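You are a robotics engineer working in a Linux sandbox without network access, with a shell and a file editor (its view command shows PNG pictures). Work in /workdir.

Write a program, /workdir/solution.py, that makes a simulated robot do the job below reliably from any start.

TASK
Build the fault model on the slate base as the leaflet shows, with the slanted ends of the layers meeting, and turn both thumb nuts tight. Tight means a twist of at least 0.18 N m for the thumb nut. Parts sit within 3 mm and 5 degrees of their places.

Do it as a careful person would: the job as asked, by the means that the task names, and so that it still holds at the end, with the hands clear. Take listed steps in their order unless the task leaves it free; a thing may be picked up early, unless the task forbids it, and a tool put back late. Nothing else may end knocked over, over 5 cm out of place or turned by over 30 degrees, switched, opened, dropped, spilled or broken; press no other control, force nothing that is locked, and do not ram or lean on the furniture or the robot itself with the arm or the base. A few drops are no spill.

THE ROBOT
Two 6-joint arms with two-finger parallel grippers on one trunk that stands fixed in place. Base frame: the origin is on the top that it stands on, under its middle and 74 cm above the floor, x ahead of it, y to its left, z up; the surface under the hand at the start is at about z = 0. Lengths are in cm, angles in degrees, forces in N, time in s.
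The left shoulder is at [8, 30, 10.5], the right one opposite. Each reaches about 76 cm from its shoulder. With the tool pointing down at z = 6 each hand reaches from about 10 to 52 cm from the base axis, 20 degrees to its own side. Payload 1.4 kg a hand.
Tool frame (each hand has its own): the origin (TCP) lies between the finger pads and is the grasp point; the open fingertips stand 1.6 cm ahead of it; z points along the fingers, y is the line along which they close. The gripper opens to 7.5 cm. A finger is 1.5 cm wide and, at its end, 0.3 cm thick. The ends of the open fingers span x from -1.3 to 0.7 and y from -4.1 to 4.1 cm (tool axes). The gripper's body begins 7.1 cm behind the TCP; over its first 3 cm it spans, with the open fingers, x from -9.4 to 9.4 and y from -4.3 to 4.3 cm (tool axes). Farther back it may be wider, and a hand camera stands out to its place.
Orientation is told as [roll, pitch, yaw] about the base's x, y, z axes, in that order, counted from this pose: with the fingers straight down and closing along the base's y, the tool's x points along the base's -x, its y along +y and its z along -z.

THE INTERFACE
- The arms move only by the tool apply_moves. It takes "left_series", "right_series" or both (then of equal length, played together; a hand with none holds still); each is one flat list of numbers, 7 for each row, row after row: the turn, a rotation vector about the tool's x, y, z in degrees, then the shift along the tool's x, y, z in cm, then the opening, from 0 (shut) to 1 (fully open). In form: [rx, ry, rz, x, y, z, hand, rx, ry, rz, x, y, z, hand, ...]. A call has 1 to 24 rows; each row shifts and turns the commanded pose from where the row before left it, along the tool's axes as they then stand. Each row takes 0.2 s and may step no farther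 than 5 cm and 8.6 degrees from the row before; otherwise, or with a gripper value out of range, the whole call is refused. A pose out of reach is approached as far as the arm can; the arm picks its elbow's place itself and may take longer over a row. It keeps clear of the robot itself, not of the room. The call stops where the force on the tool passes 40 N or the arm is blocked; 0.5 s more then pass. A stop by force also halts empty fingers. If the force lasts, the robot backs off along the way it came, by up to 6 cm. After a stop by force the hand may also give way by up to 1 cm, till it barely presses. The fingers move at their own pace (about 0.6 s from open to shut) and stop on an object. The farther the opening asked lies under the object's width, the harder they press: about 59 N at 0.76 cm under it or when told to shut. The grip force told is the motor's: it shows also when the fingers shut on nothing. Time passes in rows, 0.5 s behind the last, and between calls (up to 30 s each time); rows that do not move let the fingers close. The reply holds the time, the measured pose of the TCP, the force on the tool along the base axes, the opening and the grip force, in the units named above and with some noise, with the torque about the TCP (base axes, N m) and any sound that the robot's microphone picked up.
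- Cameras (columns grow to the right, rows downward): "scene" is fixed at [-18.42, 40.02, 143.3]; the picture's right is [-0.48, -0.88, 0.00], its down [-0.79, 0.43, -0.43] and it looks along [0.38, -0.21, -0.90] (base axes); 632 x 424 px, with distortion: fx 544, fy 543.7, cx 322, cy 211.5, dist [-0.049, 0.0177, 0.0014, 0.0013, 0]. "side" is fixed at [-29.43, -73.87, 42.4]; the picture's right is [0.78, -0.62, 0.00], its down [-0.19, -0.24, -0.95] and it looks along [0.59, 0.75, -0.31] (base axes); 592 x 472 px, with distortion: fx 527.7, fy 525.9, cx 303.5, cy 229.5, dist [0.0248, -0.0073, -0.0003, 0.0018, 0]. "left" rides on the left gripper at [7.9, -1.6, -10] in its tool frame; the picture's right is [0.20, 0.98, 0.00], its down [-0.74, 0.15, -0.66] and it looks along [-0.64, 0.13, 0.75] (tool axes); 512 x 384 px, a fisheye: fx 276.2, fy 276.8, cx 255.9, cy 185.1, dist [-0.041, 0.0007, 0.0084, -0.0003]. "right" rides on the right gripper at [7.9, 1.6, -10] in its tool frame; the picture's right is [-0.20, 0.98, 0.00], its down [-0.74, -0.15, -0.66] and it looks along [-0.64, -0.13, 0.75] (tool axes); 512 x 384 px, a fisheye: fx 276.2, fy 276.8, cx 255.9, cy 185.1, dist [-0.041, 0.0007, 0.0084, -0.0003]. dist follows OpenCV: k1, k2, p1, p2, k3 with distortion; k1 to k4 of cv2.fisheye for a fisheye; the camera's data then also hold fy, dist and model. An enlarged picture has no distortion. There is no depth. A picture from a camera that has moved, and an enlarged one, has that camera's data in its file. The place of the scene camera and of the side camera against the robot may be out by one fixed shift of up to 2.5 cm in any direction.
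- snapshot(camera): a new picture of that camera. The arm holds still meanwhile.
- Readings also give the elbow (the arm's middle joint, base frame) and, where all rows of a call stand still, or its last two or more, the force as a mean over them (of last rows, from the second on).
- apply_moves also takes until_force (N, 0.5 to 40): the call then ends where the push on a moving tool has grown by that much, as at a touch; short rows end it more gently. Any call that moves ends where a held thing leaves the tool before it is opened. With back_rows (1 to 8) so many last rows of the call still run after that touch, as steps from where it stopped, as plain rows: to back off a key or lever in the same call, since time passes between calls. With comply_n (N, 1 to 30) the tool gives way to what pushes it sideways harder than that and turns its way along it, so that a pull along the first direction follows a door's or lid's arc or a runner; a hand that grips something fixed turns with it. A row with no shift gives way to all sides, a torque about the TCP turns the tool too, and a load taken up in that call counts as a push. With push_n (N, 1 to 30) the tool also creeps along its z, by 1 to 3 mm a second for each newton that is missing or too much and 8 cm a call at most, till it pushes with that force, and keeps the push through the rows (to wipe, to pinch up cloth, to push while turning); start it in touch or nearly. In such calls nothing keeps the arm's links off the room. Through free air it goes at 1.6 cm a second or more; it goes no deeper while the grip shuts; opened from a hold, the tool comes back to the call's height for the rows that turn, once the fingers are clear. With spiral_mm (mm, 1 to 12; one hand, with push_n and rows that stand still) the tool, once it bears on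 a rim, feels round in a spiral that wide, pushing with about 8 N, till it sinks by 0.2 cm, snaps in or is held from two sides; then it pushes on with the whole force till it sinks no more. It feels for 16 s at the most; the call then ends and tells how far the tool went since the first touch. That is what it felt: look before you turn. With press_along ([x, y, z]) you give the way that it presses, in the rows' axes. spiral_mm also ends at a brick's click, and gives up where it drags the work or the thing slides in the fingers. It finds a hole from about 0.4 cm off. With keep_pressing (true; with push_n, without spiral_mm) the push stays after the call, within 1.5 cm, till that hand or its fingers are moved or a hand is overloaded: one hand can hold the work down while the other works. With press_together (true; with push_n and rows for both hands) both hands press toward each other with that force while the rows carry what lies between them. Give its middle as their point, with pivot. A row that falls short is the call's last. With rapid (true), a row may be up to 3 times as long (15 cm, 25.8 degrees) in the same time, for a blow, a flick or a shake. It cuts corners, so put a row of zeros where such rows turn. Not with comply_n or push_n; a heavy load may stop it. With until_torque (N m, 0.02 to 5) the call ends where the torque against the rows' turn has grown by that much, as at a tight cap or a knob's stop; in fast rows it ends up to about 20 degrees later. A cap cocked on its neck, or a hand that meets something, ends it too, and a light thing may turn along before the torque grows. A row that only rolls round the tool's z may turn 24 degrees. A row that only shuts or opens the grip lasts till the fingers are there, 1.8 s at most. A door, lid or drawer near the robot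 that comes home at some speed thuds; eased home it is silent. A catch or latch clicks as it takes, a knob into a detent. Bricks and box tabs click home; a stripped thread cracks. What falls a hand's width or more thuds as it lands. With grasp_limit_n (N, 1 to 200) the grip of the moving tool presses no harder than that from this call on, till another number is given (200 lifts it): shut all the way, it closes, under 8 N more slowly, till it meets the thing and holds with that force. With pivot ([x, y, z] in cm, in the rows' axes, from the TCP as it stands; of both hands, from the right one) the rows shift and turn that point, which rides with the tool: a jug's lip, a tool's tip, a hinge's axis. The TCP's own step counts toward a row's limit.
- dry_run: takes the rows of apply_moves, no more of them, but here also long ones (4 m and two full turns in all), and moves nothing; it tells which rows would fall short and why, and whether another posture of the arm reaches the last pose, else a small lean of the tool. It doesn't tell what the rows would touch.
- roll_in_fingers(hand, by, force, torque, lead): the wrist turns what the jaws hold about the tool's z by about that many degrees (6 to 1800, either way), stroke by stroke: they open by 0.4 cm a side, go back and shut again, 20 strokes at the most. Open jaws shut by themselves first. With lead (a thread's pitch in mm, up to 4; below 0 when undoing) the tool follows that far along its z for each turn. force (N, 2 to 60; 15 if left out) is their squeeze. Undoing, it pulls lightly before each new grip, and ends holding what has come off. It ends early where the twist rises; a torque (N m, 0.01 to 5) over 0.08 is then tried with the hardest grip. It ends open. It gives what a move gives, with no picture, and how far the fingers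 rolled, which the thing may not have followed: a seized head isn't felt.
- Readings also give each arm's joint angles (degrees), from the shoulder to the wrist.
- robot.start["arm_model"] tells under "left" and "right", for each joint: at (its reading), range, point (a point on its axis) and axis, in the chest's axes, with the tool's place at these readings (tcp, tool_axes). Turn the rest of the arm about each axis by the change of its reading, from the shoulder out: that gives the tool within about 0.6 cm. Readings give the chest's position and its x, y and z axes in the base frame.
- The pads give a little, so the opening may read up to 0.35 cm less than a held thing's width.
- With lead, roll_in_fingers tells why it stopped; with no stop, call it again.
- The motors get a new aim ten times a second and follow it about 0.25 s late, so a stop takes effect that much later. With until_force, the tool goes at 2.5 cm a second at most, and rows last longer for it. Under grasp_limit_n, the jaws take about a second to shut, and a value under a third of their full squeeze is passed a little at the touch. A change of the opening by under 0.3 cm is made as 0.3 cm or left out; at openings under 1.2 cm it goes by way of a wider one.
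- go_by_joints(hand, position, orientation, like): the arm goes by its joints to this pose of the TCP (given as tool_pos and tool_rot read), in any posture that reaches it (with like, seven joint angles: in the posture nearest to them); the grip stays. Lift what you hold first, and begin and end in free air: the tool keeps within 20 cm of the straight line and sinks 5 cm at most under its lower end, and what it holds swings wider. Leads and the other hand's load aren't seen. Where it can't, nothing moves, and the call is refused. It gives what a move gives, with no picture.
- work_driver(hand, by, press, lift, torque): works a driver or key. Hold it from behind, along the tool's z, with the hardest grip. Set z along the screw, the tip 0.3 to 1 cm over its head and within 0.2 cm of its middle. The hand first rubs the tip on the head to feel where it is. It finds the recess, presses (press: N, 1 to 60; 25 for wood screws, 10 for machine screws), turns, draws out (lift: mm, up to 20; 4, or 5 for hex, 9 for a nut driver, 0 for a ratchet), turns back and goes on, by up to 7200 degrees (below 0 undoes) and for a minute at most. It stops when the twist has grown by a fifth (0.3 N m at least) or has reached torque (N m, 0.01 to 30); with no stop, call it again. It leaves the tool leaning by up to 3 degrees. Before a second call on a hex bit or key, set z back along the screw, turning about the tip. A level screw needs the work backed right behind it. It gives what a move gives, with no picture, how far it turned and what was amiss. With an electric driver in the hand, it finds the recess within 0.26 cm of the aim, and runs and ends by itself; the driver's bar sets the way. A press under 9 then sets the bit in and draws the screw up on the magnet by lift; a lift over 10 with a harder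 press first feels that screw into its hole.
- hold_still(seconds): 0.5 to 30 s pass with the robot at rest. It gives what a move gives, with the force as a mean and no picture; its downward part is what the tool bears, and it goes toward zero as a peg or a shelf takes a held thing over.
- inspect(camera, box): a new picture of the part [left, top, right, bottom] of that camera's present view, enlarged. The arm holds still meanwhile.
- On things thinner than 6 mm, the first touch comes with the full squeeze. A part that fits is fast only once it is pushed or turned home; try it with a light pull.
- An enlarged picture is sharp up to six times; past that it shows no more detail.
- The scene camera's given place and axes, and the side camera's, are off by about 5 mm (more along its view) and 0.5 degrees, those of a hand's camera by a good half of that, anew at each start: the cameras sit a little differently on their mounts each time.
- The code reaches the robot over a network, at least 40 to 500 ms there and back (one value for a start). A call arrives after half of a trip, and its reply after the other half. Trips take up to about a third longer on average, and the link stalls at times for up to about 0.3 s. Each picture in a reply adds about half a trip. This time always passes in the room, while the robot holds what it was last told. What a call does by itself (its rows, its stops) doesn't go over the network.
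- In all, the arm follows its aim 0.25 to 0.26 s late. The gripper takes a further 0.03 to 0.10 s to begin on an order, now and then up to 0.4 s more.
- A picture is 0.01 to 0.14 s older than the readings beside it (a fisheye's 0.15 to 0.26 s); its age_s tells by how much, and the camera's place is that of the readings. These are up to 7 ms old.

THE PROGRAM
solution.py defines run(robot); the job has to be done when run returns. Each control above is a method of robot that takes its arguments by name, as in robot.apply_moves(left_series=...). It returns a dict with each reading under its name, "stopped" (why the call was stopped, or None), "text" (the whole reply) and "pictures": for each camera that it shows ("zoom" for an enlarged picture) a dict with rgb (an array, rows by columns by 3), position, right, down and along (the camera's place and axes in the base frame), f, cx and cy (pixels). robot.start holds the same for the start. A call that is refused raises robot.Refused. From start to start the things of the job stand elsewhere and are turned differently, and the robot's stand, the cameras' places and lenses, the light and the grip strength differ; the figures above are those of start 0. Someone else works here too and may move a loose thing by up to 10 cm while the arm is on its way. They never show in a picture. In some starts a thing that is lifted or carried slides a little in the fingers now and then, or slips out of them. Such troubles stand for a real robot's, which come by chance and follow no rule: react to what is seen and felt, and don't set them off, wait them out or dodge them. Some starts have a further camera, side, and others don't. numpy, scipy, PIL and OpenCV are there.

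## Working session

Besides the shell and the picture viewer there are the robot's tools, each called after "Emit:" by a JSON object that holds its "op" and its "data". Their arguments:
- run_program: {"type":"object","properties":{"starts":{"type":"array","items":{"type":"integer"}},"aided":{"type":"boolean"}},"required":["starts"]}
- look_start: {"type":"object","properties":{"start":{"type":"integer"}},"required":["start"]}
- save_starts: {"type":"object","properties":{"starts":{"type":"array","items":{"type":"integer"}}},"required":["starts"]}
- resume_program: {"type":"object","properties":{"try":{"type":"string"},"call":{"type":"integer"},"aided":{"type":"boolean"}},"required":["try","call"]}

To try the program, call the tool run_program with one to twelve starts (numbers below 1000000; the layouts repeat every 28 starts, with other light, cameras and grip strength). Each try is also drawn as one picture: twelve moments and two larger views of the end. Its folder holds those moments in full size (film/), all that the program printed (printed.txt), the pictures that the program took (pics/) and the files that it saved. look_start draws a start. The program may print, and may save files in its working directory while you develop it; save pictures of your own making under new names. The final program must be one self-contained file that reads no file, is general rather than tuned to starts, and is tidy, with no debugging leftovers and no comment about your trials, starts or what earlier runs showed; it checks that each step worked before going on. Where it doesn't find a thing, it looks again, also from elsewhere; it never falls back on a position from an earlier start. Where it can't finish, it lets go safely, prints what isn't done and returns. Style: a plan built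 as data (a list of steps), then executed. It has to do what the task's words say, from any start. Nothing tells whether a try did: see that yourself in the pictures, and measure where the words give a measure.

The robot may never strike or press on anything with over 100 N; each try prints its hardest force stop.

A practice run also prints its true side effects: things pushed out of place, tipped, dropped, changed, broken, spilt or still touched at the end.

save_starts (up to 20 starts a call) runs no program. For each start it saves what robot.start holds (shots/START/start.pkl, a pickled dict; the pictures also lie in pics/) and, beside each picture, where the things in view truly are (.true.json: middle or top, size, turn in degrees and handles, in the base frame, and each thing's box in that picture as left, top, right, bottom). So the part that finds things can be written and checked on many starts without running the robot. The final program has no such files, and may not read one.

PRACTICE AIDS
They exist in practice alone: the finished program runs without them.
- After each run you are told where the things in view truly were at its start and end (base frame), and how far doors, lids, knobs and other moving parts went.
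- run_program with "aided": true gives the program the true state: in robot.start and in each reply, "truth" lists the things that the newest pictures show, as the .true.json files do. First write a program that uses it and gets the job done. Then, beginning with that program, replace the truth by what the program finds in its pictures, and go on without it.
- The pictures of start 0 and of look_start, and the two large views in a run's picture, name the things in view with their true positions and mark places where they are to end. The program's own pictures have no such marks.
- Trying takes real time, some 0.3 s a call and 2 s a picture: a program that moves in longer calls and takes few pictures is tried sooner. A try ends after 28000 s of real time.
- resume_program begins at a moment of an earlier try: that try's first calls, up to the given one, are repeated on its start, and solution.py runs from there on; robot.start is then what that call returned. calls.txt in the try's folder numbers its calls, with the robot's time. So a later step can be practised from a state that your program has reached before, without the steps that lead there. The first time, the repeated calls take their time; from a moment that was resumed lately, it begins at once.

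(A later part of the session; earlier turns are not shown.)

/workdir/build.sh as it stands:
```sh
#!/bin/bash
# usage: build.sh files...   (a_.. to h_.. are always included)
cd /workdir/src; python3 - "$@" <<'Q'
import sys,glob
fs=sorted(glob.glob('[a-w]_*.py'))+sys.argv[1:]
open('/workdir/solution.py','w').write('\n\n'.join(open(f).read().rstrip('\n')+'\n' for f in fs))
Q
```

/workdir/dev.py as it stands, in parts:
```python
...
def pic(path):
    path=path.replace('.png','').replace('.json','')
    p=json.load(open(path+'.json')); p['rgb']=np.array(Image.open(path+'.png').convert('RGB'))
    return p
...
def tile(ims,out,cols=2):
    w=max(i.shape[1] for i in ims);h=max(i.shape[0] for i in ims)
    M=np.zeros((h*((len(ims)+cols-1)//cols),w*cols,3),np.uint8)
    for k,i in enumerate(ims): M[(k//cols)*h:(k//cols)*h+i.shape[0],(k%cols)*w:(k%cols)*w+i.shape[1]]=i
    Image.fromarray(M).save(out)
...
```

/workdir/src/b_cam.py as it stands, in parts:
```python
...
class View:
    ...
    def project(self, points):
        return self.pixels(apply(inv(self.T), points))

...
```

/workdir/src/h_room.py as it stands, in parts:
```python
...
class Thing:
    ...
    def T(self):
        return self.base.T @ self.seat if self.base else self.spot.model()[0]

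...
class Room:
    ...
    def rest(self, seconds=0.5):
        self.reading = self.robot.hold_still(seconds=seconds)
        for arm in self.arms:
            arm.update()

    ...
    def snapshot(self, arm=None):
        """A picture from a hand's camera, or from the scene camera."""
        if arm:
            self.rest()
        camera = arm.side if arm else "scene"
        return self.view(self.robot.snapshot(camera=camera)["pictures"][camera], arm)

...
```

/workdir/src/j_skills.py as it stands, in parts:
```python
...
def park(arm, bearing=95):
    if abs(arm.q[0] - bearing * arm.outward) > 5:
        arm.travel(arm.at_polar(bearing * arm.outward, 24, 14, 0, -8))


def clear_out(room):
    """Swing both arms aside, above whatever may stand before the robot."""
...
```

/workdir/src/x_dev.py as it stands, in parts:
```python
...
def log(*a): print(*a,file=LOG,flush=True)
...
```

```bash
cd /workdir && cat src/h_room.py src/i_calibrate.py src/j_skills.py
```

```text
# ---------------------------------------------------------------- what the robot knows of the room


class Thing:
    """Something that rests at a spot, is built onto the base, is in a hand, or is missing."""

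    def __init__(self, shape):
        self.shape, self.name = shape, shape.name
        self.spot = self.base = self.seat = None

    @property
    def placed(self):
        return self.spot is not None or self.base is not None

    @property
    def T(self):
        return self.base.T @ self.seat if self.base else self.spot.model()[0]

    @property
    def centre(self):
        return apply(self.T, self.shape.middle)


class Room:
    def __init__(self, robot):
        self.robot, self.reading = robot, robot.start
        self.estimate = Estimate()
        self.scene = self.estimate.add(np.zeros(6), FixedEye.DEVIATION)
        self.arms = [Arm(self, "left"), Arm(self, "right")]
        self.base, self.leaflet = Thing(Base()), Thing(Leaflet())
        self.layers = [Thing(Layer(side, level)) for side in (-1, 1) for level in range(6)]
        self.nuts = [Thing(Nut()), Thing(Nut())]
        self.things = [self.base, self.leaflet] + self.layers + self.nuts
        self.fixtures = [(solid, np.eye(4)) for solid in fixed_solids(arm.kin.foot for arm in self.arms)]

    def mark_table(self):
        """What lies between the things and the robot's feet is table."""
        points = [thing.centre for thing in self.things if thing.placed] + [arm.kin.foot for arm in self.arms]
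        self.table = Solid([(x, y, z) for x, y, _ in points for z in (-50, 50)])

    def other(self, arm):
        return self.arms[arm is self.arms[0]]

    def bodies(self, without=()):
        return [(solid, T) for thing in self.things if thing.placed and thing not in without
                for T in [thing.T] for solid in thing.shape.solids]

    def obstacles(self, arm, without=()):
        return self.fixtures + self.bodies(without) + [(Balls(self.other(arm).balls()), np.eye(4))]

    def rest(self, seconds=0.5):
        self.reading = self.robot.hold_still(seconds=seconds)
        for arm in self.arms:
            arm.update()

    # Pictures

    def view(self, picture, arm=None):
        view = View(picture)
        view.arm = arm
        view.eye = HandEye(arm.model, arm.q, arm.play, view.T) if arm else FixedEye(self.estimate, self.scene, view.T)
        view.T = view.eye.model()[0]
        view.robot = [(Balls(other.balls()), np.eye(4), 0.7) for other in self.arms if other is not arm]
        view.robot += [(solid, arm.tool, 0.15) for solid in hand_solids(arm.opening + 0.2)] if arm else []
        view.robot += [(other.load.shape.solid, other.tool @ inv(other.grasp), 0.2) for other in self.arms if other.load]
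        return view

    def snapshot(self, arm=None):
        """A picture from a hand's camera, or from the scene camera."""
        if arm:
            self.rest()
        camera = arm.side if arm else "scene"
        return self.view(self.robot.snapshot(camera=camera)["pictures"][camera], arm)

    def zoom(self, view, points, border):
        """An enlarged picture of the part of a view that holds some points."""
        pixels = view.project(points)
        size = np.array([view.width, view.height])
        low, high = np.clip(pixels.min(0) - border, 0, size - 24), np.clip(pixels.max(0) + border, 24, size)
        reply = self.robot.inspect(camera=view.arm.side if view.arm else "scene", box=[int(v) for v in (*low, *high)])
        return self.view(reply["pictures"]["zoom"], view.arm)

    def close_up(self, arm, centre, radius):
        """An enlarged picture, from a hand's camera, of what lies round a point."""
        view = self.snapshot(arm)
        return self.zoom(view, centre + radius * np.vstack([view.T[:3, :2].T, -view.T[:3, :2].T]), 0)

    def blockers(self, view, thing):
        back = inv(view.T)
        found = [(body, T, 0.05) for body, T in self.bodies([thing]) if not (thing.base and body in thing.base.shape.solids[:1])]
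        found += [entry for entry in view.robot if entry[0] is not thing.shape.solid]
        return [(body, back @ T, grow) for body, T, grow in found]

    def fit(self, view, thing, spot, extra=0.0, part=None):
        """Fit a thing, or a part of it, near a spot; extra is a further covariance."""
        view.T, shape = view.eye.model()[0], part or thing.shape
        T, covariance = self.estimate.expect(view.eye, spot)
        centre = apply(T, shape.middle)
        if centre[2] < 1 or not in_picture(view, view.pixels(centre), -0.3 * view.width):
            return Fit(T)
        fit = locate(view, shape, T, 2 * covariance + extra, self.blockers(view, thing))
        fit.world = view.T @ fit.T
        note_fit(view, thing, fit)  # dev
        return fit

    def pin(self, view, thing, fit, slack=3.0, swivel=10.0, T=None):
        """Give a thing a new spot, from a fit."""
        T = fit.world if T is None else T
        thing.spot = Spot(self.estimate, flat(T[0, 3], T[1, 3], yaw_of(T)), slack, swivel)
        self.estimate.record(view.eye, thing.spot, fit)
        self.estimate.solve()

    def learn_from(self, view, without=()):
        """Let all loose things that a hand's camera shows clearly sharpen the estimate."""
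        for thing in [self.base] + self.layers:
            if thing.spot and thing not in without and np.linalg.norm(thing.centre - view.T[:3, 3]) < 45:
                fit = self.fit(view, thing, thing.spot)
                if fit.count >= 40 and fit.score > thing.shape.clear:
                    self.estimate.record(view.eye, thing.spot, fit)
        if self.estimate.fresh:
            self.estimate.solve()

    def refind(self, view, thing, slack, swivel):
        """Look for a thing close to its spot; whether it is there."""
        fit = self.fit(view, thing, thing.spot, leeway(0, 0, swivel, slack, slack, 0))
        if fit.count < 20 or fit.score < thing.shape.clear:
            return False
        self.pin(view, thing, fit, slack, swivel, thing.T)
        return True

    def see_load(self, view, covariance):
        """Measure how the thing lies in the fingers; whether it is there."""
        arm = view.arm
        view.T = view.eye.model()[0]
        fit = locate(view, arm.load.shape, inv(view.T) @ arm.tool @ inv(arm.grasp), covariance, self.blockers(view, arm.load))
        note_fit(view, arm.load, fit)  # dev
        if fit.count < 20 or fit.score < arm.load.shape.clear - 0.1:
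            return False
        arm.grasp = inv(view.T @ fit.T) @ arm.tool
        return True
# ---------------------------------------------------------------- getting to know the arms


def viewpoints(room, arm):
    """Free poses from which an arm's camera has the base well in view."""
    rng, found = np.random.default_rng(0), []
    target, obstacles = room.base.centre, room.fixtures + room.bodies()
    toward = arm.polar(shift(*target))[0]
    while len(found) < 60:
        T = arm.at_polar(toward + rng.uniform(-45, 45), rng.uniform(18, 45), rng.uniform(8, 22),
                         rng.uniform(-100, 100), rng.uniform(-40, 10), rng.uniform(-12, 12))
        ray = apply(inv(T), target) - CAMERA * (1, 0, 1)
        distance = np.linalg.norm(ray)
        if (distance < 42 and ray @ (-0.35, 0, 0.94) > 0.9 * distance and arm.margin(T) > 7
                and arm.leeways([T], hand_balls(FULL_OPENING), obstacles)[0] > 5):
            found.append(T)
    return found


def calibrate(room, arm):
    """Look at the base from the poses where the arm's model is least sure."""
    park(room.other(arm))
    poses, seen = viewpoints(room, arm), 0

    def doubt(T):
        q = arm.joints(T)
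        eye = HandEye(arm.model, q, 0.0, arm.kin.forward(q))
        C, J = eye.model()
        J = adjoint(inv(C)) @ J * np.array([0.2, 0.2, 0.2, 1, 1, 1])[:, None]
        return np.trace(J @ room.estimate.covariance[np.ix_(eye.index, eye.index)] @ J.T)

    for _ in range(12):
        T = poses.pop(int(np.argmax([doubt(T) / (60 + arm.span(arm.q, arm.joints(T))) for T in poses])))
        arm.travel(T, 4.0 if seen < 2 else 2.5)
        view = room.snapshot(arm)
        fit = room.fit(view, room.base, room.base.spot)
        if fit.count >= 60 and fit.score > room.base.shape.clear:
            room.estimate.record(view.eye, room.base.spot, fit)
            room.estimate.solve()
            room.learn_from(view, [room.base])
            seen += 1
        if seen == 7:
            return
    raise Trouble("the %s hand's camera doesn't find the base" % arm.side)
# ---------------------------------------------------------------- taking and putting down

LIFT = 4.5
IN_FINGERS = leeway(1.5, 3, 1.5, 0.4, 0.2, 0.3)


def park(arm, bearing=95):
    if abs(arm.q[0] - bearing * arm.outward) > 5:
        arm.travel(arm.at_polar(bearing * arm.outward, 24, 14, 0, -8))


def clear_out(room):
    """Swing both arms aside, above whatever may stand before the robot."""
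    room.fixtures.append((box((22, 90), (-36, 36), (0, INNER_TOP + 0.2)), np.eye(4)))
    for arm in room.arms:
        arm.line(arm.eased(shift(z=max(0.1, INNER_TOP + 5 - arm.tool[2, 3])) @ arm.tool))
    for arm in room.arms:
        park(arm)
    room.fixtures.pop()


def can_take(room, arm, thing, T, grasp, spare=2.0):
    """The jaws' aperture with which an arm can take a thing at pose T, or put it there; else None."""
    low = T @ grasp
    if arm.margin(low) < SPARE + spare:
        return None
    high = arm.eased(shift(z=LIFT) @ low, most=12)
    if high is None:
        return None
    obstacles = room.fixtures + room.bodies([thing])
    for aperture in thing.shape.apertures:
        if arm.leeways([low, blend(low, high, 0.4), high], hand_balls(aperture), obstacles, False).min() > 0.2 * spare:
            return aperture
    return None


def approach(room, arm, thing, above, aperture):
    """Go to a pose above a thing and make sure of its place."""
    park(room.other(arm))
    arm.aperture = aperture
    arm.travel(above)
    view = room.snapshot(arm)
    if not room.refind(view, thing, 0.6, 3.0):
        raise Trouble("the %s is not where it was" % thing.name)
    room.learn_from(view, [thing])


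def pick(room, arm, thing, grasp, aperture):
    approach(room, arm, thing, arm.eased(shift(z=LIFT) @ thing.T @ grasp), aperture)
    low = thing.T @ grasp
    arm.line(shift(z=0.5) @ low)
    arm.settle(shift(z=0.5) @ low, 0.2, 0.25)
    arm.line(low)
    arm.settle(low, 0.25, 0.13)
    arm.set_jaws(0.0)
    if abs(arm.opening - thing.shape.width) > 0.5:
        raise Trouble("the fingers missed the %s" % thing.name)
    arm.load, arm.grasp, thing.spot = thing, inv(thing.T) @ arm.tool, None
    arm.grasp = grasp @ shift(*(inv(grasp) @ arm.grasp)[:3, 3] * (1, 0, 1))
    arm.line(arm.eased(shift(z=LIFT) @ low))
    if not room.see_load(room.snapshot(arm), IN_FINGERS):
        raise Trouble("the %s lies badly in the fingers" % thing.name)
    note_grasp(arm, grasp)  # dev


def put_down(room, arm, T, aperture):
    thing, low = arm.load, T @ arm.grasp
    arm.travel(arm.eased(shift(z=LIFT) @ low))
    arm.line(shift(z=0.5) @ low)
    arm.settle(shift(z=0.5) @ low, 0.3, 0.2)
    arm.line(shift(z=-0.1) @ low)
    arm.set_jaws(aperture)
    arm.load, thing.spot = None, Spot(room.estimate, T, 0.4, 2.0)
    arm.line(arm.eased(shift(z=LIFT) @ low))


def holds(room, thing, grasps, T):
    """The ways (arm, grasp, aperture) to hold a thing at pose T, in the order of the grasps."""
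    for grasp in grasps:
        for arm in room.arms:
            aperture = can_take(room, arm, thing, T, grasp)
            if aperture:
                yield arm, grasp, aperture


def resting_places(room, thing):
    """Free poses on the table for a thing, those on its way to the base first."""
    start, goal = thing.centre, room.base.centre
    grid = np.array([(x, y, 0) for x in np.arange(12, 50, 3.0) for y in np.arange(-51, 52, 3.0)])
    grid = grid[room.table.height(grid) < -4]
    others = room.fixtures + room.bodies([thing])
    space = clearance(np.c_[grid + UP, np.zeros(len(grid))], others)
    cost = np.linalg.norm(grid - start, axis=1) + np.linalg.norm(grid - goal, axis=1) - 5 * np.minimum(space, 8)
    for k in np.argsort(cost):
        for swivel in (0, 25, -25, 50, -50, 75, -75, 100, -100, 130, -130, 160, -160) if space[k] > 4 else ():
            T = flat(*grid[k, :2], yaw_of(thing.T) + swivel) @ shift(-thing.shape.middle[0])
            yield T, lambda: clearance(moved(T, thing.shape.balls), others).min() > 1.5


def bring(room, thing, arm, grasps):
    """Put a thing down where an arm can take it with one of some grasps, or at least nearer to that."""
    ways = list(itertools.islice(holds(room, thing, thing.shape.carrying_grasps(), thing.T), 12))
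    if not ways:
        return shove(room, thing)

    def final(T):
        return any(can_take(room, arm, thing, T, grasp, 5.0) for grasp in grasps[:3])

    def halfway(T):
        return abs(T[1, 3]) < 12 and T[0, 3] < 35 and any(way[0] is arm for way in holds(room, thing, thing.shape.carrying_grasps()[:4], T))

    for suits in (final, halfway):
        for T, free in resting_places(room, thing):
            near = [way for way in ways if way[0].margin(T @ way[1]) > SPARE + 4]
            if near and free() and suits(T):
                for carrier, grasp, _ in near:
                    aperture = can_take(room, carrier, thing, T, grasp, 4.0)
                    if aperture:
                        log("  bring", thing.name, carrier.side, suits.__name__, thing.centre, round(yaw_of(thing.T)), "->", T[:2, 3], round(yaw_of(T)))  # dev
                        pick(room, carrier, thing, grasp, can_take(room, carrier, thing, thing.T, grasp))
                        return put_down(room, carrier, T, aperture)
    raise Trouble("there is no place to put the %s down" % thing.name)


def shove(room, thing):
    """Slide a thing that no hand can take, with the sides of the fingers, to where one can."""
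    others, shape = room.fixtures + room.bodies([thing]), thing.shape
    for distance, heading in itertools.product((6, 4, 9), (90, -90, 0, 180)):
        frame = thing.T @ shift(shape.middle[0]) @ turn(z=heading)
        slide = shift(*frame[:3, 0] * distance)
        passed = np.vstack([moved(blend(thing.T, slide @ thing.T, t), shape.balls) for t in (0.5, 1)])
        if clearance(passed, others).min() < 0.3 or not any(holds(room, thing, shape.carrying_grasps(), slide @ thing.T)):
            continue
        aperture = 5.0 if heading % 180 else 2.0
        for arm, lean, way in itertools.product(room.arms, (0, 20, 35, 45, -20), (1, -1)):
            for behind in np.arange(3, 12, 0.5):
                start = frame @ grasp_pose(-behind, 0.35, lean, way)
                if clearance(moved(start, hand_balls(aperture)), [(shape.solid, thing.T)]).min() > 0.8:
                    break
            stop = shift(*frame[:3, 0] * 0.8) @ slide @ start
            path = [arm.eased(shift(z=LIFT) @ start, most=12), start, stop, arm.eased(shift(z=LIFT) @ slide @ start, most=12)]
            if (all(T is not None and arm.margin(T) >= SPARE for T in path)
                    and arm.leeways(path, hand_balls(aperture), others, False).min() > 0.5):
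                log("  shove", thing.name, arm.side, distance, heading, lean, way, behind)  # dev
                approach(room, arm, thing, path[0], aperture)
                correction = thing.T @ shift(shape.middle[0]) @ turn(z=heading) @ inv(frame)
                for T in path[1:]:
                    arm.line(correction @ T, 1.5)
                thing.spot = Spot(room.estimate, slide @ thing.T, 1.0, 6.0)
                return
    raise Trouble("the %s is out of reach" % thing.name)


def fetch(room, thing, arm, grasps):
    """Get a thing into a hand with one of some grasps, putting it down in between where that is needed."""
    for _ in range(5):
        for grasp in grasps:
            aperture = can_take(room, arm, thing, thing.T, grasp)
            if aperture:
                return pick(room, arm, thing, grasp, aperture)
        bring(room, thing, arm, grasps)
    raise Trouble("the %s can't be taken the right way" % thing.name)
```

```bash
cd /workdir && cat src/k_layers.py src/l_nuts.py src/x_dev.py src/x_exp6.py src/x_exp8.py; cat dev.py
```

```text
# ---------------------------------------------------------------- putting a layer on its rods

HOVER = INNER_TOP + 1.5
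LET_GO = WIDTH + 1.6


def on_rods(arm, seat, grasp, height, most=14.0):
    """The tool's pose that holds a layer's underside at a height, right over a seat."""
    at = shift(z=height - seat[2, 3]) @ seat
    return arm.eased(at @ grasp, at[:3, 3], most)


def release_height(room, arm, layer, grasp):
    """How low a layer can be brought before the hand would touch a rod or the other block."""
    below = [thing for thing in room.layers if thing.base and thing.shape.side == layer.shape.side]
    obstacles = [entry for entry in room.bodies([layer] + below) if entry[0] is not room.base.shape.solid]
    for height in np.arange(layer.shape.floor + 0.1, INNER_TOP - 2, 0.4):
        T = on_rods(arm, room.base.T @ layer.shape.seat, grasp, height, 4)
        if T is not None and arm.leeways([T], hand_balls(LET_GO), obstacles).min() > 0.25:
            return height
    return None


def builder(room, layer):
    """The arm on the side of a layer's square end, with the grasps that let it go on the rods, best first."""
    shape, seat, found = layer.shape, room.base.T @ layer.shape.seat, []
    arm = room.arms[int(seat[1, 0] < 0)]
    for lean, along in itertools.product((30, 25, 35, 20, 40), (0.0, 1.0, 2.0, 3.0)):
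        grasp = grasp_pose(along, shape.top / 5, lean)
        hover, entry = on_rods(arm, seat, grasp, HOVER), on_rods(arm, seat, grasp, INNER_TOP)
        low = None if hover is None or entry is None else release_height(room, arm, layer, grasp)
        if low is not None:
            tilt = tilt_of(entry @ inv(grasp))
            cost = (low - shape.floor) + 0.6 * tilt + abs(lean - 30) / 10 + 0.2 * abs(along - shape.middle[0])
            found.append((cost, grasp))
    if not found:
        raise Trouble("no hand can bring the %s onto its rods" % layer.name)
    found.sort(key=lambda entry: entry[0])
    return arm, [grasp for cost, grasp in found if cost < found[0][0] + 1.2]


def aim_at_rods(room, arm):
    """Measure the load and the base in one picture; gives the base's pose as this arm now has it."""
    view = room.snapshot(arm)
    fit = room.fit(view, room.base, room.base.spot)
    if fit.count < 30 or fit.score < room.base.shape.clear:
        raise Trouble("the base is not where it was")
    room.estimate.record(view.eye, room.base.spot, fit)
    room.estimate.solve()
    if not room.see_load(view, IN_FINGERS):
        raise Trouble("the %s lies badly in the fingers" % arm.load.name)
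    note_base(room, view.T @ fit.T)  # dev
    return view.T @ fit.T


def come_over(arm, at):
    """Bring the load close over a rod's tip; at gives the tool's pose for a depth below the tip."""
    for height, across in ((0.8, 0.12), (0.35, 0.06)):
        arm.line(at(-height))
        arm.settle(at(-height), across, 0.18)


def feel_in(arm, at, depth, needed):
    """Lower the load onto a rod, in widening circles under a light push if it bears on the tip; whether it went on."""
    def sunk():
        log("   feel", depth, arm.tool[:3, 3] - at(depth)[:3, 3], arm.room.reading[arm.side + "_force"])  # dev
        return depth - (arm.tool[2, 3] - at(depth)[2, 3]) > needed

    arm.line(at(depth), 0.3)
    if sunk():
        return True
    for radius in (0.2, 0.35, 0.5, 0.65):
        arm.follow([turn(z=360 * t) @ shift(radius + 0.15 * t) @ turn(z=-360 * t) @ at(depth) for t in np.linspace(0, 1, 10)])
        if sunk():
            break
    arm.follow([at(depth)] * 2)
    return sunk()


def thread_on(room, arm):
    layer = arm.load
    arm.travel(on_rods(arm, room.base.T @ layer.shape.seat, arm.grasp, HOVER), 1.5)
    for _ in range(3):
        seat = aim_at_rods(room, arm) @ layer.shape.seat
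        note_truth(room, arm, "hover")  # dev

        def at(depth):
            return on_rods(arm, seat, arm.grasp, INNER_TOP - depth)

        come_over(arm, at)
        note_truth(room, arm, "entry")  # dev
        if feel_in(arm, at, 0.8, 0.35) and feel_in(arm, at, 1.8, 1.3):
            break
        arm.line(at(INNER_TOP - HOVER), 1.0)
    else:
        raise Trouble("the %s doesn't go onto its rods" % layer.name)
    note_truth(room, arm, "in")  # dev
    deepest = INNER_TOP - release_height(room, arm, layer, arm.grasp)
    for stretch in np.array_split(np.linspace(1.8, deepest, 2 + int(deepest / 0.7))[1:], 1 + int(deepest / 3.5)):
        arm.follow([at(depth) for depth in stretch])
        miss = at(stretch[-1])[:3, 3] - arm.tool[:3, 3]
        log("   lag", miss, room.reading[arm.side + "_force"], "left", INNER_TOP - stretch[-1] - layer.shape.floor)  # dev
        if miss[2] < -1.0:
            arm.line(at(stretch[-1] + miss[2] + 0.3))
            break
    note_truth(room, arm, "low")  # dev
    arm.set_jaws(LET_GO)
    arm.load, layer.base, layer.seat = None, room.base, layer.shape.seat
    arm.line(arm.eased(shift(*seat[:3, 0] * 2.5 + 1.5 * UP) @ arm.tool @ shift(z=-2.5)))
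    note_truth(room, arm, "released", layer)  # dev


def build_layer(room, layer):
    arm, grasps = builder(room, layer)
    fetch(room, layer, arm, grasps)
    thread_on(room, arm)
# ---------------------------------------------------------------- the thumb nuts

NUT_OPEN = 4.2
NUT_STARTS = INNER_TOP - 0.4
PITCH = 0.1
TWIST_AIM, TWIST_ENOUGH = 0.38, 0.27


class Swing:
    """How the nearer arm holds a nut on an inner rod, and how far it can turn it in one stroke."""

    def __init__(self, room, side):
        self.rod = apply(room.base.T, (side * INNER_ROD, 0, 0))
        self.arm = arm = min(room.arms, key=lambda arm: arm.polar(shift(*self.rod))[1])
        self.bearing = arm.polar(shift(*self.rod))[0]
        obstacles = room.fixtures + room.bodies([room.base] + room.layers + room.nuts)

        def free(grasp, heading):
            poses = [self.at(height, heading) @ grasp for height in (MODEL_TOP, INNER_TOP)]
            return (min(map(arm.margin, poses)) > SPARE + 1
                    and arm.leeways(poses, hand_balls(NUT_OPEN), obstacles).min() > 1.0)

        ways = []
        for lean in (20, 30, 40):
            grasp = grasp_pose(-0.1, 0.3, lean)
            ends = [way * max([0, *itertools.takewhile(lambda angle: free(grasp, way * angle), range(0, 86, 5))])
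                    for way in (1, -1)]
            ways.append((ends[0] - ends[1] - 2 * lean, ends, grasp))
        _, (self.first, self.last), self.grasp = max(ways, key=lambda way: way[0])
        if self.first - self.last < 30:
            raise Trouble("no hand can turn a nut on that rod")

    def at(self, height, heading):
        """The pose of a nut on the rod."""
        return flat(*self.rod[:2], self.bearing + 180 + heading, height)

    def arc(self, height, start, end, grasp, step=8.3):
        return [self.at(height, heading) @ grasp for heading in np.linspace(start, end, 1 + math.ceil(abs(end - start) / step))[1:]]


def see_nut_in_hand(room, arm):
    view = room.close_up(arm, (arm.tool @ inv(arm.grasp))[:3, 3], 3.6)
    if not room.see_load(view, IN_FINGERS):
        raise Trouble("the nut lies badly in the fingers")
    arm.grasp = turn(z=-yaw_of(arm.grasp)) @ arm.grasp
    return view


def set_nut_on(room, side):
    swing = Swing(room, side)
    arm = swing.arm
    nut = min((nut for nut in room.nuts if nut.spot), key=lambda nut: arm.polar(nut.T)[1])
    facing = arm.polar(nut.T)[0] + 180 - yaw_of(nut.T)
    fetch(room, nut, arm, [turn(z=facing + angle) @ swing.grasp for angle in sorted(range(-105, 106, 15), key=abs)])
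    arm.grasp = turn(z=-yaw_of(arm.grasp)) @ arm.grasp
    for heading in (0.7 * swing.first, 0.2 * swing.first, 0.5 * swing.first, 0.0):
        def at(depth):
            T = swing.at(INNER_TOP - depth, heading)
            return arm.eased(T @ arm.grasp, T[:3, 3])

        arm.travel(at(INNER_TOP - HOVER), 1.0)
        aim_at_rods(room, arm)
        view, stud = see_nut_in_hand(room, arm), Stud(side)
        fit = room.fit(view, room.base, room.base.spot, leeway(0, 0, 0, 0.15, 0.15, 0), stud)
        if fit.count < 8 or fit.score < stud.clear:
            raise Trouble("the rod's end is not where it was")
        swing.rod = view.on_plane(view.pixels(apply(fit.T, stud.middle)), INNER_TOP)[0]
        log("   rod", swing.rod, apply(fit.world, stud.middle), apply(room.base.T, stud.middle), "swing", swing.first, swing.last)  # dev
        come_over(arm, at)
        if feel_in(arm, at, 0.9, 0.22):
            see_nut_in_hand(room, arm)
            height = (arm.tool @ inv(arm.grasp))[2, 3]
            log("   nut at", height)  # dev
            if height < INNER_TOP - 0.2:
                break
        arm.line(at(INNER_TOP - HOVER), 1.0)
    else:
        raise Trouble("the nut doesn't go onto its rod")
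    arm.trim = np.zeros(3)
    arm.follow(swing.arc(NUT_STARTS - 0.4, heading, swing.last, arm.grasp))
    arm.set_jaws(NUT_OPEN)
    arm.load, nut.base, nut.seat = None, room.base, shift(side * INNER_ROD, 0, NUT_STARTS)


def look_at_nut(room, swing, nut):
    """Measure where a nut stands on its rod, and how high."""
    view = room.close_up(swing.arm, nut.centre, 3.0)
    fit = room.fit(view, nut, Guess(swing.at(nut.seat[2, 3], 0)), leeway(0.3, 0.3, 1, 0.3, 0.3, 0.3))
    if fit.count < 30 or fit.score < nut.shape.clear:
        raise Trouble("the nut is not on its rod")
    log("   nut seen", fit.world[:3, 3], "thought", swing.rod, nut.seat[2, 3])  # dev
    swing.rod, nut.seat[2, 3] = fit.world[:3, 3], np.clip(fit.world[2, 3], MODEL_TOP, NUT_STARTS)


def stroke(room, swing, height):
    """Grip the nut and turn it once, in short steps when it gets hard; gives the heading reached and the twist."""
    arm = swing.arm

    def twist():
        return room.reading[arm.side + "_wrist_torque"][2]

    rows = arm.jaw_row(0.0) + arm.rows(swing.arc(height, swing.first, swing.last, swing.grasp))
    stopped = arm.send(rows, until_torque=0.2)
    heading, most = wrap(yaw_of(arm.tool @ inv(swing.grasp)) - swing.bearing - 180), twist()
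    if abs(arm.opening - 2 * NUT_RADIUS) > 0.4:
        raise Trouble("the fingers are off the nut")
    while stopped and most < TWIST_AIM and heading > swing.last + 4:
        heading -= 8
        arm.follow([swing.at(height, heading) @ swing.grasp])
        most = max(most, twist())
        log("     step", heading, twist())  # dev
    log("   stroke", room.reading["time_s"], stopped, round(heading), round(height, 2), room.reading[arm.side + "_force"], room.reading[arm.side + "_wrist_torque"], arm.opening, room.reading[arm.side + "_gripper_force"])  # dev
    arm.set_jaws(NUT_OPEN)
    return heading, most


def turn_tight(room, side):
    swing = Swing(room, side)
    arm, nut = swing.arm, next(nut for nut in room.nuts if nut.base and nut.seat[0, 3] * side > 0)
    if gap(arm.tool, swing.at(nut.seat[2, 3], swing.last) @ swing.grasp)[0] > 1.5:
        park(room.other(arm))
        arm.aperture = NUT_OPEN
        arm.travel(arm.eased(swing.at(HOVER + 1, 0) @ swing.grasp), 1.5)
        look_at_nut(room, swing, nut)
        arm.line(swing.at(nut.seat[2, 3], 0) @ swing.grasp, 1.0)
    heading = wrap(yaw_of(arm.tool @ inv(swing.grasp)) - swing.bearing - 180)
    trim, twists = np.zeros(3), [0.0]
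    while twists[-1] < TWIST_AIM and min(twists[-2:]) < TWIST_ENOUGH:
        if len(twists) > 50:
            raise Trouble("the nut doesn't get tight")
        arm.trim = trim
        arm.follow(swing.arc(nut.seat[2, 3], heading, swing.first, swing.grasp))
        if len(twists) % 5 == 1:
            look_at_nut(room, swing, nut)
        height = nut.seat[2, 3]
        arm.settle(swing.at(height, swing.first) @ swing.grasp, 0.15, 0.15, 3)
        trim, arm.trim = arm.trim, np.zeros(3)
        heading, twist = stroke(room, swing, height - 0.05)
        nut.seat[2, 3] = max(MODEL_TOP, height - PITCH * (swing.first - heading) / 360)
        twists.append(twist)
    look_at_nut(room, swing, nut)
    arm.line(arm.eased(shift(z=2.5) @ arm.tool), 1.0)
    if nut.seat[2, 3] > MODEL_TOP + 0.25:
        raise Trouble("the nut binds before it is down")
import pickle, time, traceback
np.set_printoptions(precision=2,suppress=True,linewidth=190)
LOG=open('log.txt','w')
DEV={'n':0,'room':None}
def log(*a): print(*a,file=LOG,flush=True)
def note_move(arm,reply,stopped):
    heard=[l for l in reply['text'].split('\n') if l and not l.startswith(('left','right','time_s','chest','truth'))]
    if stopped or heard: log('   !!',reply['time_s'],arm.side,stopped,heard)
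def note_fit(view,thing,fit):
    if not hasattr(view,'fits'): view.fits=[]
    view.fits.append((thing.name,fit))
    if not hasattr(view,'no'):
        DEV['n']+=1; view.no=DEV['n']
    if not fit.count: return
    if not hasattr(view,'canvas'): view.canvas=cv2.resize(view.rgb,None,fx=2,fy=2,interpolation=cv2.INTER_CUBIC)
    px=view.pixels(apply(fit.T,fit.marks[:,:3]))
    for p,s in zip(px,fit.found):
        cv2.circle(view.canvas,tuple(int(round(v*16)) for v in ((p+0.5)*2-0.5)),16,(0,255,0) if s>0.4 else (255,0,0),-1,cv2.LINE_AA,4)
    cv2.putText(view.canvas,'%.2f'%fit.score,tuple(int(v) for v in px.mean(0)*2),0,0.6,(255,255,0),2)
    cv2.imwrite('fit_%03d.jpg'%view.no,view.canvas[...,::-1],[cv2.IMWRITE_JPEG_QUALITY,80])
    log('      fit',view.no,view.arm.side if view.arm else 'scene',thing.name,round(fit.score,2),fit.count)
def note_grasp(arm,grasp):
    log('   in hand',offset(inv(grasp),inv(arm.grasp)),'opening',arm.opening)
def note_truth(room,arm,tag,thing=None):
    if 'truth' not in room.robot.start: return
    thing=thing or arm.load
    r=room.robot.snapshot(camera=arm.side)
    W=arm.tool@inv(arm.grasp) if arm.load else thing.T
    B=[t for t in r['truth'] if t['name']=='slate base']
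    c=apply(W,thing.shape.middle)
    ts=[t for t in r['truth'] if t['name']==' '.join(thing.name.split()[-2:])]
    if ts and B:
        t=min(ts,key=lambda t:np.linalg.norm(t['centre']-c)); TB=flat(*B[0]['centre'][:2],yaw_of(room.base.T))
        log('   truth',tag,'est',apply(inv(room.base.T),c),round(tilt_of(W),1),'true',apply(inv(TB),t['centre']),t['tilt'],'base',B[0]['centre'],B[0]['yaw'],B[0]['tilt'],'t',room.reading['time_s'])
def from_truth(room,things):
    nuts=list(room.nuts)
    for t in things:
        T=flat(*t['centre'][:2],t['yaw'])
        if t['name']=='slate base': room.base.spot=Spot(room.estimate,T,0.3,1)
        elif t['name']=='leaflet': room.leaflet.spot=Spot(room.estimate,T,0.3,1)
        elif t['name']=='thumb nut' and nuts: nuts.pop(0).spot=Spot(room.estimate,T,0.3,1)
        elif t['name'].endswith(' layer'):
            l=min([l for l in room.layers if l.shape.colour==t['name'].split()[0]],key=lambda l:abs(SQUARE_END-min(l.shape.ends)-t['size'][0]))
            l.spot=Spot(room.estimate,T@turn(z=180 if l.shape.side<0 else 0)@shift(-l.shape.middle[0]),0.3,1)
def note_base(room,T): log('   base local',offset(room.base.T,T))
def save_room(room,name):
    class P(pickle.Pickler):
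        def persistent_id(s,o): return o.__name__ if isinstance(o,type) and globals().get(o.__name__) is o else ('ROBOT' if o is room.robot else None)
    room.reading={k:v for k,v in room.reading.items() if k!='pictures'}
    P(open(name,'wb')).dump(room); log('saved',name,'t',room.reading['time_s'])
def load_room(robot,name):
    class U(pickle.Unpickler):
        def persistent_load(s,k): return robot if k=='ROBOT' else globals()[k]
    room=U(open(name,'rb')).load()
    for t in room.things:
        fresh=Layer(t.shape.side,t.shape.level) if isinstance(t.shape,Layer) else type(t.shape)()
        t.shape.__dict__=fresh.__dict__
    return room
def truth_search(room):
    ts=[t for t in room.robot.snapshot(camera='scene')['truth'] if t['name']!='thumb nut' or (abs(t['centre'][1])<75 and 0<t['centre'][0]<70)]
    nuts=[n for n in room.nuts if not n.base]
    for t in ts:
        T=flat(*t['centre'][:2],t['yaw'])
        if t['centre'][2]>2: continue
        if t['name']=='thumb nut' and nuts: nuts.pop(0).spot=Spot(room.estimate,T,0.3,1)
        elif t['name'].endswith(' layer'):
            l=min([l for l in room.layers if l.shape.colour==t['name'].split()[0]],key=lambda l:abs(SQUARE_END-min(l.shape.ends)-t['size'][0]))
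            T=T@turn(z=180 if l.shape.side<0 else 0)@shift(-l.shape.middle[0])
            if not l.spot or gap(T,l.T)[0]>0.8: l.spot=Spot(room.estimate,T,0.3,1); log('  refound',l.name,t['centre'],t['tilt'])
def run(robot):
    room=Room(robot)
    from_truth(room,[t for t in robot.start['truth'] if t['name']!='thumb nut' or (abs(t['centre'][1])<75 and 0<t['centre'][0]<70)])
    room.mark_table(); log([t.name for t in room.things if not t.placed])
    try:
        for arm in room.arms: park(arm)
        truth_search(room); room.mark_table()
        for arm in room.arms: calibrate(room,arm)
        for k,l in enumerate(room.layers):
            log('==',l.name,room.reading['time_s'])
            for attempt in range(3):
                try: build_layer(room,l); break
                except Trouble as e:
                    log('TROUBLE',e)
                    room.rest(1)
                    for arm in room.arms:
                        if arm.load:
                            if abs(arm.opening-arm.load.shape.width)<0.5: raise
                            arm.load=None; arm.set_jaws(7)
                        park(arm)
                    truth_search(room)
            else: raise Trouble('gave up')
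        for arm in room.arms: park(arm)
        truth_search(room); room.rest(); save_room(room,'room.pkl')
    except Exception: log(traceback.format_exc())
def tr(room,arm,tag):
    r=room.robot.inspect(camera=arm.side,box=[176,70,336,230])
    ts=[(t['centre'],t['yaw']) for t in r['truth'] if t['name'] in('thumb nut','slate base') and t['centre'][2]>5]
    log(tag,ts,room.reading[arm.side+'_force'],room.reading[arm.side+'_wrist_torque'],room.reading[arm.side+'_gripper_force'],arm.opening)
    return ts[-1][1]
def run(robot):
    room=load_room(robot,'/workdir/runs/016_start19/room.pkl'); room.rest()
    try:
        swing=Swing(room,-1); arm=swing.arm; nut=[n for n in room.nuts if n.base][0]
        arm.aperture=NUT_OPEN; arm.trim*=0
        room.reading=robot.go_by_joints(hand='left',position=room.reading['left_tool_pos'],orientation=room.reading['left_tool_rot'])
        arm.update(); arm.command=tool_pose(room.reading,'left')
        h=swing.last
        for s in range(5):
            back=swing.arc(MODEL_TOP,h,swing.first,swing.grasp); arm.follow(back); arm.settle(back[-1],0.1,0.15)
            look_at_nut(room,swing,nut)
            arm.settle(swing.at(MODEL_TOP,swing.first)@swing.grasp,0.1,0.15); arm.trim=np.zeros(3)
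            arm.set_jaws(0,grasp_limit_n=200); room.rest(); y0=tr(room,arm,'shut'); h=swing.first; still=0
            if s<2: arm.follow(swing.arc(MODEL_TOP,h,swing.last,swing.grasp)); h=swing.last; tr(room,arm,'fast')
            while h>swing.last:
                arm.follow(swing.arc(MODEL_TOP,h,h-15,swing.grasp,6)); h-=15
                y=tr(room,arm,'h %.1f %.1f'%(h,wrap(yaw_of(arm.tool @ inv(swing.grasp)) - swing.bearing - 180)))
                still+=abs(wrap(y-y0))<3; y0=y
                if still>2 or abs(room.reading['left_wrist_torque'][2])>0.55: s=9; break
            arm.set_jaws(NUT_OPEN); room.rest(); tr(room,arm,'open')
            if s==9: break
    except Exception: log(traceback.format_exc())
import sys,json,glob,pickle,os
import numpy as np, cv2
from PIL import Image
np.set_printoptions(precision=2,suppress=True,linewidth=170)
def load_src(*files):
    g={}
    for f in files:
        exec(compile(open('/workdir/src/'+f).read(),f,'exec'),g)
    return g
def pic(path):
    path=path.replace('.png','').replace('.json','')
    p=json.load(open(path+'.json')); p['rgb']=np.array(Image.open(path+'.png').convert('RGB'))
    return p
def last(): return sorted(glob.glob('/workdir/runs/*'))[-1]
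def crop(path,box,scale,out):
    im=Image.open(path).crop(box); im.resize((im.width*scale,im.height*scale),Image.BICUBIC).save(out)
def tile(ims,out,cols=2):
    w=max(i.shape[1] for i in ims);h=max(i.shape[0] for i in ims)
    M=np.zeros((h*((len(ims)+cols-1)//cols),w*cols,3),np.uint8)
    for k,i in enumerate(ims): M[(k//cols)*h:(k//cols)*h+i.shape[0],(k%cols)*w:(k%cols)*w+i.shape[1]]=i
    Image.fromarray(M).save(out)
def draw(view,fits,scale=1):
    im=cv2.resize(view.rgb,None,fx=scale,fy=scale,interpolation=cv2.INTER_CUBIC)
    for f in fits:
        if not f.count: continue
        px=view.pixels(f.marks[:,:3]@f.T[:3,:3].T+f.T[:3,3])
        for p,s in zip(px,f.found):
            cv2.circle(im,tuple(int(round(v*16)) for v in ((p+0.5)*scale-0.5)),16,(0,255,0) if s>0.4 else (255,0,0),-1,cv2.LINE_AA,4)
    return im
def truth_parts(g,things):
    """[(shape, world pose)] from a truth list"""
    out=[]
    L=[g['Layer'](s,k) for s in(-1,1) for k in range(6)]
    for t in things:
        if t['name']=='slate base': out.append((g['Base'](),g['flat'](*t['centre'][:2],t['yaw'])))
        elif t['name'].endswith(' layer'):
            l=min([l for l in L if l.colour==t['name'].split()[0]],key=lambda l:abs(g['SQUARE_END']-min(l.ends)-t['size'][0]))
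            out.append((l,g['flat'](*t['centre'][:2],t['yaw']+(180 if l.side<0 else 0),t['centre'][2])@g['shift'](*-l.middle)))
    return out
def truth(s):
    th={}
    for f in glob.glob(f'/workdir/shots/{s}/pics/*.true.json'):
        for t in json.load(open(f))['things']: th[(t['name'],tuple(t['centre']))]=t
    return list(th.values())
```

```bash
cd /workdir && cat > src/x_col.py <<'E'
def run(robot):
    t0=time.time()
    room=Room(robot)
    out=[]
    try:
        clear_out(room)
        for bearing in (95,140):
            for arm in room.arms: park(arm,bearing)
            room.rest()
            r=robot.snapshot(camera='scene')
            view=room.view(r['pictures']['scene'])
            entry={'reading':{k:v for k,v in room.reading.items() if k!='pictures'},'scene':r['pictures']['scene'],'truth':r['truth'],'zooms':[]}
            out.append(entry)
            if bearing==95:
                for t in r['truth']:
                    if t['name'].endswith(' layer') or t['name'] in('slate base','thumb nut','leaflet'):
                        c=np.array(t['centre'])
                        if not (abs(c[1])<80 and -5<c[0]<75): continue
                        rad={'slate base':17,'leaflet':28}.get(t['name'],11)
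                        px=view.project(c+rad*np.vstack([view.T[:3,:2].T,-view.T[:3,:2].T]))
                        size=np.array([view.width,view.height])
                        low,high=np.clip(px.min(0),0,size-24),np.clip(px.max(0),24,size)
                        z=robot.inspect(camera='scene',box=[int(v) for v in(*low,*high)])
                        entry['zooms'].append((t,z['pictures']['zoom']))
    except Exception: log(traceback.format_exc())
    pickle.dump({'start':{k:v for k,v in robot.start.items()},'views':out},open('data.pkl','wb'))
    log('real',t0,time.time(),room.reading['time_s'])
E
./build.sh x_dev.py x_col.py; python3 -c "
from dev import *
tile([pic(f'shots/{s}/pics/000_scene')['rgb'] for s in (0,4,5,9,13,24)],'pics/m.png',2)"
```

```text
(no output)
```

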